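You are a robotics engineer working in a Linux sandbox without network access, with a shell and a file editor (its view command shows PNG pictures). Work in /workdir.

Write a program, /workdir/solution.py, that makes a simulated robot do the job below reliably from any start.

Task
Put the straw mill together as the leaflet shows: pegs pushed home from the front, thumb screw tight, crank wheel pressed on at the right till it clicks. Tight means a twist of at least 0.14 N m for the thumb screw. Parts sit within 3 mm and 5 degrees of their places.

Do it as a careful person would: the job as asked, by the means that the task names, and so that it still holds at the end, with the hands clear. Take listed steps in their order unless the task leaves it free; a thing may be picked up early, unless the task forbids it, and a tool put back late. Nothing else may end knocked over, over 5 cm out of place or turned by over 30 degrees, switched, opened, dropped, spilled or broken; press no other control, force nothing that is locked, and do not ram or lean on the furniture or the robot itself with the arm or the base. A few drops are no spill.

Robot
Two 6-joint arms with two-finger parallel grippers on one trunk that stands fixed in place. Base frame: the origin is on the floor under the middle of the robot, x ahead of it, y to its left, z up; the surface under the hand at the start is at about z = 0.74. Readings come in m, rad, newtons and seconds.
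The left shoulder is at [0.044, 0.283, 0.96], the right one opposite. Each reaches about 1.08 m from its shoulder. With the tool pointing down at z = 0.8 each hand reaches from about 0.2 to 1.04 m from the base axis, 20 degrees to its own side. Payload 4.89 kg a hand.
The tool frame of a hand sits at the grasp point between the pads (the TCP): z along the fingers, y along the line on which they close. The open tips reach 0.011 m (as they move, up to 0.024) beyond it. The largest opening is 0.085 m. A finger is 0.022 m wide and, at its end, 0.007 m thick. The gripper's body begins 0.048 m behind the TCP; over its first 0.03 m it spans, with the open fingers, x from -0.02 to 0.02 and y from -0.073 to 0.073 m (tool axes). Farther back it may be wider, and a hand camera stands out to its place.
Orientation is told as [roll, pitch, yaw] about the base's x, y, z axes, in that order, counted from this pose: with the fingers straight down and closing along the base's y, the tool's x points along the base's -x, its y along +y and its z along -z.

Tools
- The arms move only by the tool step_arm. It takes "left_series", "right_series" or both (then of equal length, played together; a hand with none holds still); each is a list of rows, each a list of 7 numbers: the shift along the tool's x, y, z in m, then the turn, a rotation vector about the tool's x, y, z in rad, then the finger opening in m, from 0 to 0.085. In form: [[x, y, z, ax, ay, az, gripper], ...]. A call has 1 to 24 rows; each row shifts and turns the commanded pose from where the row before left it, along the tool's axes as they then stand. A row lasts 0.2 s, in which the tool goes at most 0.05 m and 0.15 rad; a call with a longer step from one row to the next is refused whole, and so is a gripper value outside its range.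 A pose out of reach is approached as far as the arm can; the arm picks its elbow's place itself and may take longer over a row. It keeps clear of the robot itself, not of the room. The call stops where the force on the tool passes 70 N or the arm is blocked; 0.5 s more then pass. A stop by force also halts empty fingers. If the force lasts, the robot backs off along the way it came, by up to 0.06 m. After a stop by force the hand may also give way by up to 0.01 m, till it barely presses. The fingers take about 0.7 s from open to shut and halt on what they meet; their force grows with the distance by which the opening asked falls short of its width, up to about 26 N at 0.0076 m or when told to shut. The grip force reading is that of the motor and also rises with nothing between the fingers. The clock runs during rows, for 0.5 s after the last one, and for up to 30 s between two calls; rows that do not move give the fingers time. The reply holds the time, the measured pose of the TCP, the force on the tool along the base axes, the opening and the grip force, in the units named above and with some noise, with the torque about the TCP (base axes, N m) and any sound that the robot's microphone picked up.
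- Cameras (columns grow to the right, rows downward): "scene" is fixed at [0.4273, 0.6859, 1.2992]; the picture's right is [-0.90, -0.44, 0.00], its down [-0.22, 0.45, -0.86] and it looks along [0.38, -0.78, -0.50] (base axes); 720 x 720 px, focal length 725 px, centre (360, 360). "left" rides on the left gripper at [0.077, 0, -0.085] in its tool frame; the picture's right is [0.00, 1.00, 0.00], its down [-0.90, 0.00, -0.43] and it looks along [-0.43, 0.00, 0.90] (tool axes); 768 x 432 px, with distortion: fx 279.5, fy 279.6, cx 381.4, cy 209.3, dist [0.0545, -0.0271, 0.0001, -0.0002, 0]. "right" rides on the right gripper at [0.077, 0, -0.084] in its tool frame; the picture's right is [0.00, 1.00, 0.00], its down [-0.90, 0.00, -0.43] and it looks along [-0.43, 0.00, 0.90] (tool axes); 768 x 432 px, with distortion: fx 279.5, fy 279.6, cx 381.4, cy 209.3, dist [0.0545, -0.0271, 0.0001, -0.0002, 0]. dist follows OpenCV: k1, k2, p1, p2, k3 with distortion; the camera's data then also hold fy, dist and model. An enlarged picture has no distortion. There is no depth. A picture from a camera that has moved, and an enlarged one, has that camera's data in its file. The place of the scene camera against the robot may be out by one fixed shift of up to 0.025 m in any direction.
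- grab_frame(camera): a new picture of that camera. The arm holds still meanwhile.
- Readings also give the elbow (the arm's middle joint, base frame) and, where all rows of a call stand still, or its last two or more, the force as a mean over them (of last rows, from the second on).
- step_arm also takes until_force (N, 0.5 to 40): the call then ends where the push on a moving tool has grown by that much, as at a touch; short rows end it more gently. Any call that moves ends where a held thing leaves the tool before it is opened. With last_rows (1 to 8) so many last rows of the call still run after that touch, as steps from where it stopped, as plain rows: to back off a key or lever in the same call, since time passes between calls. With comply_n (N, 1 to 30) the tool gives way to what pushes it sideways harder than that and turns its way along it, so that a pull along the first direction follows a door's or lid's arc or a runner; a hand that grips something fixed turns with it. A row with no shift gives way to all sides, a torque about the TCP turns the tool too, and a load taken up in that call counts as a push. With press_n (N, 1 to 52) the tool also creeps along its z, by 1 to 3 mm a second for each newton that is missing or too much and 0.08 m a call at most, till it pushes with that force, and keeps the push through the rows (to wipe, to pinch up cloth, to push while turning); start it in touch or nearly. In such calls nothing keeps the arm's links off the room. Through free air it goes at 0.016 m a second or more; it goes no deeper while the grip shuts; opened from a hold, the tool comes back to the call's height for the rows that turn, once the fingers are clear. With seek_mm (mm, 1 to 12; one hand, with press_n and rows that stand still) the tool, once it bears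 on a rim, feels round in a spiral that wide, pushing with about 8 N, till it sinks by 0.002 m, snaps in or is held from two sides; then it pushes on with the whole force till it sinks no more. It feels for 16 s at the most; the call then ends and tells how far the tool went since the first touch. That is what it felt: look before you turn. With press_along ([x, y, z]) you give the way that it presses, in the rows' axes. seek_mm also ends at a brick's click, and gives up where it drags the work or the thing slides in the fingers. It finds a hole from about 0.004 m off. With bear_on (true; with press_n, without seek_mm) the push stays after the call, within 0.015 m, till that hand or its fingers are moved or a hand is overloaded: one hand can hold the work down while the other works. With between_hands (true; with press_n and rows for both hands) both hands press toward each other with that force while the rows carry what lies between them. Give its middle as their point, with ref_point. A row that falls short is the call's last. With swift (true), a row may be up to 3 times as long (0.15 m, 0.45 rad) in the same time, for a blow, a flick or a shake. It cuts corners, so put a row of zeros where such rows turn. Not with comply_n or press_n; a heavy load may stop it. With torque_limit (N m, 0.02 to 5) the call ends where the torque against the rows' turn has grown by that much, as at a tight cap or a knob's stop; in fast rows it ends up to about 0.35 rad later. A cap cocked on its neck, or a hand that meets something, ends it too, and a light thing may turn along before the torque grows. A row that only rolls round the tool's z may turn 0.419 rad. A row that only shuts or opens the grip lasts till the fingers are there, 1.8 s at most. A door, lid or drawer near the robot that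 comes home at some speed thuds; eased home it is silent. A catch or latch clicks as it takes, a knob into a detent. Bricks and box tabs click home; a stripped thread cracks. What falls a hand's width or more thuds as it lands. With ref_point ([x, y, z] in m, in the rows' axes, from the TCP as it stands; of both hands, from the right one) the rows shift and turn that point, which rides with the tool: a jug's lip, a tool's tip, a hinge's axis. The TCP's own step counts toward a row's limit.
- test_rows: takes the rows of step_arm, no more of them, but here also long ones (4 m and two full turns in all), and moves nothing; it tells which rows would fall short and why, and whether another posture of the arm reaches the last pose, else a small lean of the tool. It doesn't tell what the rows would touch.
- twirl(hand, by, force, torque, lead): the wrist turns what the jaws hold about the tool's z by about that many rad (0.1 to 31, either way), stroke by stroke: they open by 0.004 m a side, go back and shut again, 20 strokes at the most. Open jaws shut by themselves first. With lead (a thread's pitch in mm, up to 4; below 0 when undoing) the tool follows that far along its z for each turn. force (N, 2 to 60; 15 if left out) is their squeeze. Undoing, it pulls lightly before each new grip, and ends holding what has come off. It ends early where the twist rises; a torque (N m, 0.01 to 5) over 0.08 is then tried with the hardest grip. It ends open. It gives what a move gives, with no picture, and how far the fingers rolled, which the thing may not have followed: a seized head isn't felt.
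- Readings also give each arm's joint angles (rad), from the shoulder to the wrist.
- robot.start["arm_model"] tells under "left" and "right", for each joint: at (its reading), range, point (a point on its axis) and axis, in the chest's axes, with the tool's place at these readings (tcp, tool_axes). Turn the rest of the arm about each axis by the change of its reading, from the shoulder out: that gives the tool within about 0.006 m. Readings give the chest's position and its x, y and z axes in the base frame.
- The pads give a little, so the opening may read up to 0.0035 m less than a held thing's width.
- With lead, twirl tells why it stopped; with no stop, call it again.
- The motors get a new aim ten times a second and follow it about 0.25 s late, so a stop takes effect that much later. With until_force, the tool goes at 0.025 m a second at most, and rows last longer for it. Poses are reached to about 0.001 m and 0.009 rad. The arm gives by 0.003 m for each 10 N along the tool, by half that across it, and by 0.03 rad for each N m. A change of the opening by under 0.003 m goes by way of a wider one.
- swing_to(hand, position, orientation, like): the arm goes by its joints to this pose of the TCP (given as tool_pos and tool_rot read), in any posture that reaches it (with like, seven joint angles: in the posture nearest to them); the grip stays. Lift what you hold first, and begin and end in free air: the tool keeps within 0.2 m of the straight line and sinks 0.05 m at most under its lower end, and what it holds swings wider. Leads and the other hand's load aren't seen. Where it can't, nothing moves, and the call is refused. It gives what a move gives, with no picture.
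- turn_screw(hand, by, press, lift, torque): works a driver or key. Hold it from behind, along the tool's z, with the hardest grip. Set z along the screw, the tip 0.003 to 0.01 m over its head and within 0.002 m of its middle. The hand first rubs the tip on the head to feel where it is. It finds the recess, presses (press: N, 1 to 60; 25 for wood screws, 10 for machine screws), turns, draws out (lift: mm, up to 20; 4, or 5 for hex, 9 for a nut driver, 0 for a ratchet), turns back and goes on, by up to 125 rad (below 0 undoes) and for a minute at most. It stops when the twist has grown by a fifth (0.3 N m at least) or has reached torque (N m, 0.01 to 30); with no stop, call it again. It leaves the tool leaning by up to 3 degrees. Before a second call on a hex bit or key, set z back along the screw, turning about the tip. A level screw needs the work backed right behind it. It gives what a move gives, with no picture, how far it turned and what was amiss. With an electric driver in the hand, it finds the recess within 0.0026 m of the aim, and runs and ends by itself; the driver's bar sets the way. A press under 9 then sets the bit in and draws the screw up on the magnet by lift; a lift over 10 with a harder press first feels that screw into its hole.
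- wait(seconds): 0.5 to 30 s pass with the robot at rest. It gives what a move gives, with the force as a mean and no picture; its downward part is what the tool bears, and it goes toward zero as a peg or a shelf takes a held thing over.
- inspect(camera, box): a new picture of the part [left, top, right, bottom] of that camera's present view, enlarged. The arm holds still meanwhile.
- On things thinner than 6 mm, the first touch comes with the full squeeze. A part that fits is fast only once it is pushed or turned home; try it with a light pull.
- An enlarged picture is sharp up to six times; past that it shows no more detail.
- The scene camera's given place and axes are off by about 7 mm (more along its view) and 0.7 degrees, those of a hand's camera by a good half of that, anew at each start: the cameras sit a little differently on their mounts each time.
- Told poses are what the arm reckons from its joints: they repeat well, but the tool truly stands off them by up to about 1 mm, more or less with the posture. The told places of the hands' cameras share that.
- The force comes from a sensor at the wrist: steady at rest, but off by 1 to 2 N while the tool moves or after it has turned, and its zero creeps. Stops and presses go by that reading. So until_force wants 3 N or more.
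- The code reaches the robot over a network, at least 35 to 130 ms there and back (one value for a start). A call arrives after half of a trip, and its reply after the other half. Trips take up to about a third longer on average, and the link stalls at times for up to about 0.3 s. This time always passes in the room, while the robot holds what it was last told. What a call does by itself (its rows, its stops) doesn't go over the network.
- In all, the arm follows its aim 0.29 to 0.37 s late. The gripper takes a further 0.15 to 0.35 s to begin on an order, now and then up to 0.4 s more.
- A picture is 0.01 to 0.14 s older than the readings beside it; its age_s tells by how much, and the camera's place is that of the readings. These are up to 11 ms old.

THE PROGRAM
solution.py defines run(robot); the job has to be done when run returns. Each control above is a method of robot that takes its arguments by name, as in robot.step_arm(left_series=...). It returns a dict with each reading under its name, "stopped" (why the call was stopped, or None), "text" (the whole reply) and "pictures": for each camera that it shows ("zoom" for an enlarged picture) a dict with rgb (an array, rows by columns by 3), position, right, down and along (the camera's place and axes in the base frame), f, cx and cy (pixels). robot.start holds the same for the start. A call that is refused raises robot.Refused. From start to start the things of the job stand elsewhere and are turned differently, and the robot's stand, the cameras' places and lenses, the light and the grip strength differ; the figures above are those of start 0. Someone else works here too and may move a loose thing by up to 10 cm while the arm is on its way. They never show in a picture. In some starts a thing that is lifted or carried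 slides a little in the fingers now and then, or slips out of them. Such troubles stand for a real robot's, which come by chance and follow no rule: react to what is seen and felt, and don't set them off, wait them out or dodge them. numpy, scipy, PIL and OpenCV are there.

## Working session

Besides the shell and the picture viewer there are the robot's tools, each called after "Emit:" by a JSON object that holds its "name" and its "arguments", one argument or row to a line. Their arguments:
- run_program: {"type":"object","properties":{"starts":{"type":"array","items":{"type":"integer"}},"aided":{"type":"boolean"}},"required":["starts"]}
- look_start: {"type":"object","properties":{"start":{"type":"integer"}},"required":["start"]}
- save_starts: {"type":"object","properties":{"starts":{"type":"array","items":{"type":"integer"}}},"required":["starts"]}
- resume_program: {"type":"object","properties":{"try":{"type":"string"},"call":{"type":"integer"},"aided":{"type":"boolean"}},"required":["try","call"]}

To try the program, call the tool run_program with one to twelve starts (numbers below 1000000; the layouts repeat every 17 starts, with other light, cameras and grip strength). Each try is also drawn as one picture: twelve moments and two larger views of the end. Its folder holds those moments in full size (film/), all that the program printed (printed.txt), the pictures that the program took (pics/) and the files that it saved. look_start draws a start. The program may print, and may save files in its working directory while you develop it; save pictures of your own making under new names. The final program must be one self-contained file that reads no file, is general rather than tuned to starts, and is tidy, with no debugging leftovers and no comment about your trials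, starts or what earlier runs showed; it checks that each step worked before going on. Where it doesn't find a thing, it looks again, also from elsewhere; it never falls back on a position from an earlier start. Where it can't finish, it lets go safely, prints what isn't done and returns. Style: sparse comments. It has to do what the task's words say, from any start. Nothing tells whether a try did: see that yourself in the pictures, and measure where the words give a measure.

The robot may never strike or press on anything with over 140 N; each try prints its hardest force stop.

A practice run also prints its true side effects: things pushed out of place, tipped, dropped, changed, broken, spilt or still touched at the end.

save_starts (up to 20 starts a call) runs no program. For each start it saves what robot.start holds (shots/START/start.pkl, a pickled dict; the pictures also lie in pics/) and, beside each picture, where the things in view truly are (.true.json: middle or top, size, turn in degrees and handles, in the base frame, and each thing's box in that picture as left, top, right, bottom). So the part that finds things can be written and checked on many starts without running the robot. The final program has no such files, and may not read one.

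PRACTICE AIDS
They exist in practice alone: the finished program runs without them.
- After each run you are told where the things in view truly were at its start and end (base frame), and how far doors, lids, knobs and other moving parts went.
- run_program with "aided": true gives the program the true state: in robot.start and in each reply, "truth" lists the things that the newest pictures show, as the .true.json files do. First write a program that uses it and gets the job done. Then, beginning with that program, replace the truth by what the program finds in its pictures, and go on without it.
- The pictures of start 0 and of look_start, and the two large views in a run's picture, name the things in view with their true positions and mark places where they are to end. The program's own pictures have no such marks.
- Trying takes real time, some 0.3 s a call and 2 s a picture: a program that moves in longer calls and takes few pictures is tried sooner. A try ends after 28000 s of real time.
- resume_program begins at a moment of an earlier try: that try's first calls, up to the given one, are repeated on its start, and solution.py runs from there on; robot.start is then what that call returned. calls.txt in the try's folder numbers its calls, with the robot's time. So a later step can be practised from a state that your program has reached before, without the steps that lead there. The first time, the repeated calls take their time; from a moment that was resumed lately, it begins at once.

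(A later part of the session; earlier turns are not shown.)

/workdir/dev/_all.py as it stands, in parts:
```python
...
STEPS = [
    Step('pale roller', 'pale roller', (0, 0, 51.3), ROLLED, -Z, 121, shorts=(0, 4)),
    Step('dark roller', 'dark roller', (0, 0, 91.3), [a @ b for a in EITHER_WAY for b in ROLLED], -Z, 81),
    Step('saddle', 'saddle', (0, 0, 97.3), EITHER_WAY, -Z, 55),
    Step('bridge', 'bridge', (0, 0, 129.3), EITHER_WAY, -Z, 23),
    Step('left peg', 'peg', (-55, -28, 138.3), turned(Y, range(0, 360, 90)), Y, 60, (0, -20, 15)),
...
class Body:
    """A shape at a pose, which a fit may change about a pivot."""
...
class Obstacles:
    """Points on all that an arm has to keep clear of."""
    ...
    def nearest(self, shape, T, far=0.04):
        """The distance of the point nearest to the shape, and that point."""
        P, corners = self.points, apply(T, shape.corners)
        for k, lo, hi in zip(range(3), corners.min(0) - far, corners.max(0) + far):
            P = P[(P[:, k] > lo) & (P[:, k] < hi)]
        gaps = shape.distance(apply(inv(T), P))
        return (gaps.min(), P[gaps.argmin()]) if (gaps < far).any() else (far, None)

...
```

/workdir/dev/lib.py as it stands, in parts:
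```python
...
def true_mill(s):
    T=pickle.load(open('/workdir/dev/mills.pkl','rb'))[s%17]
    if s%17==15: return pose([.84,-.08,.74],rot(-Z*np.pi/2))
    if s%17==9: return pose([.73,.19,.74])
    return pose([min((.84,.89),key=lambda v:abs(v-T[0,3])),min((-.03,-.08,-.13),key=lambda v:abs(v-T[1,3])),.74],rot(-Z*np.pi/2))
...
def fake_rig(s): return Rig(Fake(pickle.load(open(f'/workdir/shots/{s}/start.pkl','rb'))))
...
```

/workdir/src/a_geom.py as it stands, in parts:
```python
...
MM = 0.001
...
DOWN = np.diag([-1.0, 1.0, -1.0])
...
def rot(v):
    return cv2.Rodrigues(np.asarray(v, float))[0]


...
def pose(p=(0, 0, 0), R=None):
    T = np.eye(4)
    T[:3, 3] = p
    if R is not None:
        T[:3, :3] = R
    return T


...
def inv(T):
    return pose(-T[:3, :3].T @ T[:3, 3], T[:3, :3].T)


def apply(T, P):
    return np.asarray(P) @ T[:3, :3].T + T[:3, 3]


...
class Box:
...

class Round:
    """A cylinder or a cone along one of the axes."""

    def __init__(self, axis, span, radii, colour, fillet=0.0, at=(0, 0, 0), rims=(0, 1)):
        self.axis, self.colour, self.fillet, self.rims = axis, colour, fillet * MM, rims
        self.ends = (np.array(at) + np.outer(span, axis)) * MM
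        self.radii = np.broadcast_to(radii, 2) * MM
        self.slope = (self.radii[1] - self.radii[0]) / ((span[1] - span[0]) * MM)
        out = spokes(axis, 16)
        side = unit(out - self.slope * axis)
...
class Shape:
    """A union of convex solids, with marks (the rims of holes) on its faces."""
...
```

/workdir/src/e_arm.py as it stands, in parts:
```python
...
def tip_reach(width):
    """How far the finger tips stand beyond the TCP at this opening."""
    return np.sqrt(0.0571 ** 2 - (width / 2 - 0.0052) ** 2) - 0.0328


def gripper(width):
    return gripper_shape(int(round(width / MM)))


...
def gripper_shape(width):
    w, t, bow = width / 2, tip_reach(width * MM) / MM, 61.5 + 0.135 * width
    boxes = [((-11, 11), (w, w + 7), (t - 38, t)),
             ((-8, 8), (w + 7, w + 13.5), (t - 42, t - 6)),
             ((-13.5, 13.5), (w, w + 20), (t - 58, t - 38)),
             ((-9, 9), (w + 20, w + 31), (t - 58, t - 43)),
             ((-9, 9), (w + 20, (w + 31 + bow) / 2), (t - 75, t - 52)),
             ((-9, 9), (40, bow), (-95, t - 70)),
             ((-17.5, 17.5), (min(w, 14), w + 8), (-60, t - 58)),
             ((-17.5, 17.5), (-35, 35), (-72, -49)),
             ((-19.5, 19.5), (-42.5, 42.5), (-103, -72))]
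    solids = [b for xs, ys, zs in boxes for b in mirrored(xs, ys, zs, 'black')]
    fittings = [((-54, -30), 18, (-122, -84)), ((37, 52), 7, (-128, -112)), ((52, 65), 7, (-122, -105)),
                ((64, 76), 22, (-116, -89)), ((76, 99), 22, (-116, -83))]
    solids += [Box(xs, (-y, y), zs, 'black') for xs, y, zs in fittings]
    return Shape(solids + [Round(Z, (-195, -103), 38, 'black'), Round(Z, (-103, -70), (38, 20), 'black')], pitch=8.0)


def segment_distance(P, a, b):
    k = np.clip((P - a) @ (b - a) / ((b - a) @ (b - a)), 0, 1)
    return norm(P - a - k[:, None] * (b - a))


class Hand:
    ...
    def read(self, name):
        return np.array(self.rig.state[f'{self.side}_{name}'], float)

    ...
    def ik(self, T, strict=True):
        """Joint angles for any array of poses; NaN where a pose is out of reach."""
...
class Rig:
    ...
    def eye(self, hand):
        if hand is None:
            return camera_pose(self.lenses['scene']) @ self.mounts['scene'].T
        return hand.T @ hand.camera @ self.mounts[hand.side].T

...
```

View /workdir/views/a.png

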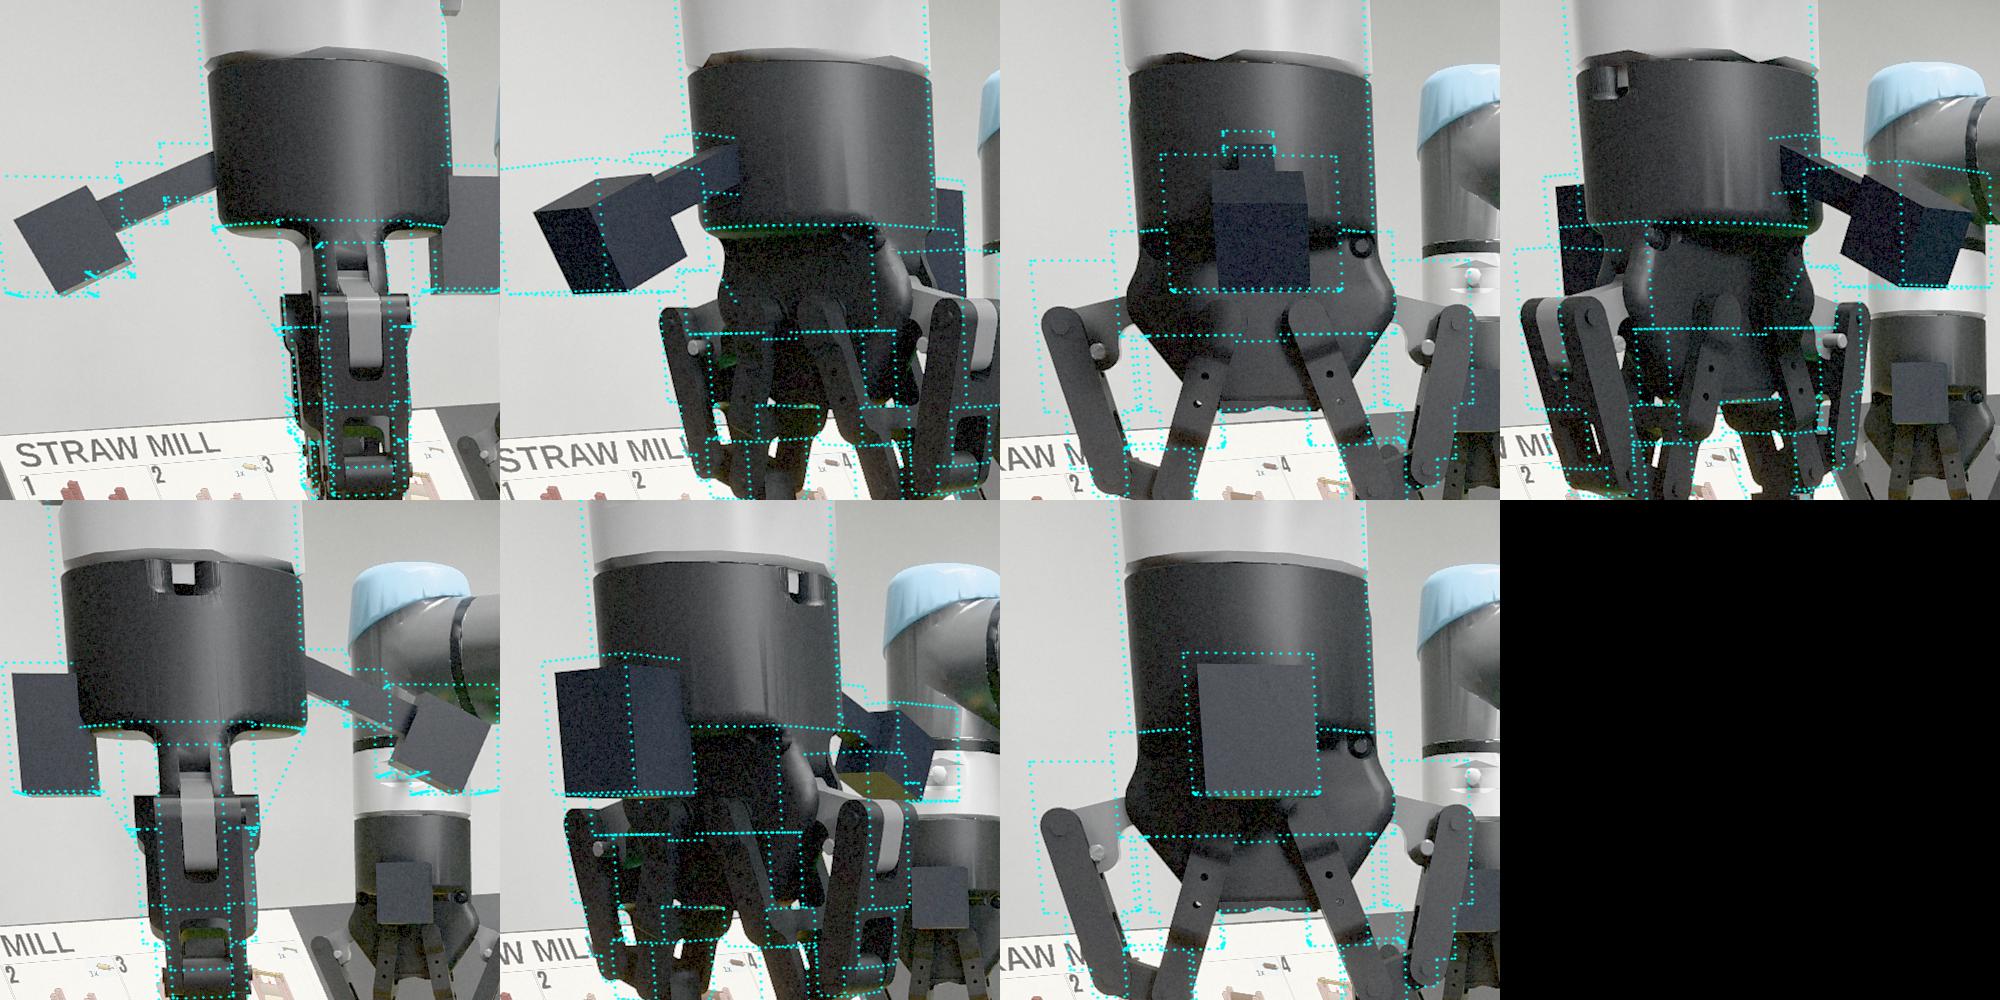

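```bash
cd /workdir; python - <<'E'
import re
p='src/a_geom.py'; s=open(p).read()
s=s.replace('''class Round:
    """A cylinder''','''class Slanted(Box):
    """A box that is turned about the y axis, then shifted."""

    def __init__(self, at, degrees, *box):
        super().__init__(*box)
        self.T = pose(np.array(at) * MM, rot(Y * np.radians(degrees)))
        self.normals, self.corners = self.normals @ self.T[:3, :3].T, apply(self.T, self.corners)
        self.offsets += self.normals @ self.T[:3, 3]

    def skin(self, pitch):
        return apply(self.T, super().skin(pitch))


class Round:
    """A cylinder''')
open(p,'w').write(s)
p='src/e_arm.py'; s=open(p).read()
a=s.index('    fittings = ['); b=s.index('def segment_distance')
s=s[:a]+'''    solids += [Round(Z, (-195, -103), 38, 'black'), Round(Z, (-103, -70), (38, 20), 'black'),
               Box((-54, -30), (-16.5, 16.5), (-121, -84), 'black'),
               Slanted((80, 0, -99.5), -25.5, (-13, 13), (-13, 13), (-13, 13), 'black'),
               Slanted((80, 0, -99.5), -25.5, (-52, -13), (-5, 5), (-6, 4.5), 'black')]
    return Shape(solids, pitch=8.0)


'''+s[b:]
open(p,'w').write(s)
E
cd dev; cat > q1.py <<'E'
from lib import *
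print(np.array([np.r_[[h.camera[:3,3]*1000 for h in fake_rig(s).hands]].ravel() for s in (0,1,2,3,4,5,8,9,18,26,43,1009)]))
s=8; rig=fake_rig(s); M=true_mill(s); h=rig.hands[0]
fx=[Body('mill',M)]+[Body(st.kind,M@(pose(-.007*Z) if st.kind=='screw' else np.eye(4))@st.goals[len(st.goals)//2 if 'roller' in st.kind else 0]) for st in STEPS[:7]]
ob=Obstacles(fx,np.zeros((0,3)))
G=M@STEPS[7].goals[0]
def best(width,x0,zs,shifts,sign):
  for z in zs:   # height of the tip's middle above the guide's foot
    row=[]
    for shift in shifts:
        res=None
        for lean in np.arange(0,45,.5):
            R=rot(X*np.radians(lean))@rot(Z*sign*np.pi/2)@DOWN
            T=G@pose(np.array([x0,shift,z])*MM,R)@pose(-Z*tip_reach(width*MM))
            q=h.ik(pose(.012*Z)@T,strict=False)
            if q[2]>0.2:
                g,p=ob.nearest(gripper((width+8)*MM),T); res=f'{shift}: {lean:.1f} gap {g*1000:.1f} {apply(inv(T),p)*1000//1}'; break
        row.append(res)
    print(sign,width,z,*row,sep=' | ')
for sign in (-1,1):
  best(54,0,(13,19,24),(0,10,20,28),sign)
  best(5.4,24.3,(17,21,25),(0,10,20,28),sign)
E
python q1.py
```

```text
[[ 76.7    1.   -85.    77.5    1.6  -85.3 ]
 [ 76.8   -0.55 -84.9   76.1   -1.1  -84.7 ]
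 [ 76.3    0.5  -85.1   75.9    1.4  -85.3 ]
 [ 76.57  -0.5  -84.85  75.6   -0.75 -84.8 ]
 [ 77.4    0.1  -85.2   78.3    0.2  -85.2 ]
 [ 76.9    0.4  -85.    77.93   0.7  -84.76]
 [ 77.03   0.63 -85.16  78.6    0.74 -85.1 ]
 [ 76.7    0.17 -84.9   75.9    0.7  -84.4 ]
 [ 77.    -0.88 -84.7   76.2   -1.1  -85.2 ]
 [ 76.83  -0.48 -85.15  75.9   -0.95 -85.  ]
 [ 76.5    0.1  -85.2   76.1    0.6  -85.1 ]
 [ 77.63   0.04 -85.26  77.4   -0.86 -85.2 ]]
-1 | 54 | 13 | 0: 13.0 gap -10.5 [-44.  -2. -95.] | 10: 15.5 gap -11.9 [-42.  -3. -98.] | 20: 18.0 gap -11.8 [ -43.   -3. -101.] | 28: 19.5 gap -11.9 [ -42.   -5. -102.]
-1 | 54 | 19 | 0: 13.5 gap -7.2 [-18.   0. -82.] | 10: 15.5 gap -8.0 [-46.   4. -93.] | 20: 18.0 gap -10.7 [-43.  -1. -95.] | 28: 20.0 gap -12.0 [-42.   3. -97.]
-1 | 54 | 24 | 0: 13.5 gap -3.9 [-19.   0. -77.] | 10: 15.5 gap -4.0 [-50.  10. -89.] | 20: 18.0 gap -6.8 [-48.  -1. -91.] | 28: 20.0 gap -8.8 [-46.  -1. -94.]
-1 | 5.4 | 17 | 0: 10.5 gap -4.8 [-13.  21. -62.] | 10: 13.0 gap -3.5 [-51. -13. -88.] | 20: 15.0 gap -5.8 [-49. -10. -90.] | 28: 17.0 gap -6.8 [-47. -10. -92.]
-1 | 5.4 | 21 | 0: 11.0 gap -4.8 [-13.  21. -58.] | 10: 13.0 gap -0.4 [-54. -15. -85.] | 20: 15.5 gap -3.0 [-52. -13. -88.] | 28: 17.0 gap -4.4 [-48. -11. -89.]
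-1 | 5.4 | 25 | 0: 11.0 gap -4.0 [-14.  21. -54.] | 10: 13.0 gap 3.0 [-21.  21. -57.] | 20: 15.5 gap 0.6 [-53. -10. -84.] | 28: 17.0 gap -1.4 [-52. -13. -86.]
1 | 54 | 13 | 0: 13.0 gap -10.4 [ 16.  -1. -88.] | 10: 15.5 gap -7.6 [ 21.  -1. -91.] | 20: 18.0 gap -5.4 [ 27.   0. -96.] | 28: 19.5 gap -4.0 [  60.   -1. -109.]
1 | 54 | 19 | 0: 13.5 gap -7.2 [ 17.  -1. -82.] | 10: 15.5 gap -3.4 [ 23.  -1. -85.] | 20: 18.0 gap -1.1 [ 28.   0. -91.] | 28: 20.0 gap -0.6 [ 65.  -1. -93.]
1 | 54 | 24 | 0: 13.5 gap -3.9 [ 18.  -1. -77.] | 10: 15.5 gap 0.1 [ 24.  -1. -80.] | 20: 18.0 gap 2.6 [ 30.   0. -86.] | 28: 20.0 gap -0.9 [ 64.  -1. -94.]
1 | 5.4 | 17 | 0: 10.5 gap -4.8 [ 12. -22. -62.] | 10: 13.0 gap 0.2 [ 17. -31. -51.] | 20: 15.0 gap 2.2 [ 60.  15. -93.] | 28: 17.0 gap -0.1 [ 63.  12. -94.]
1 | 5.4 | 21 | 0: 11.0 gap -4.8 [ 12. -22. -58.] | 10: 13.0 gap 2.1 [ 19. -22. -61.] | 20: 15.5 gap 4.3 [ 60.  16. -90.] | 28: 17.0 gap 0.6 [ 63.  12. -93.]
1 | 5.4 | 25 | 0: 11.0 gap -4.0 [ 13. -22. -54.] | 10: 13.0 gap 3.0 [ 20. -22. -57.] | 20: 15.5 gap 6.5 [ 62.  19. -87.] | 28: 17.0 gap 2.3 [ 66.  15. -89.]
```

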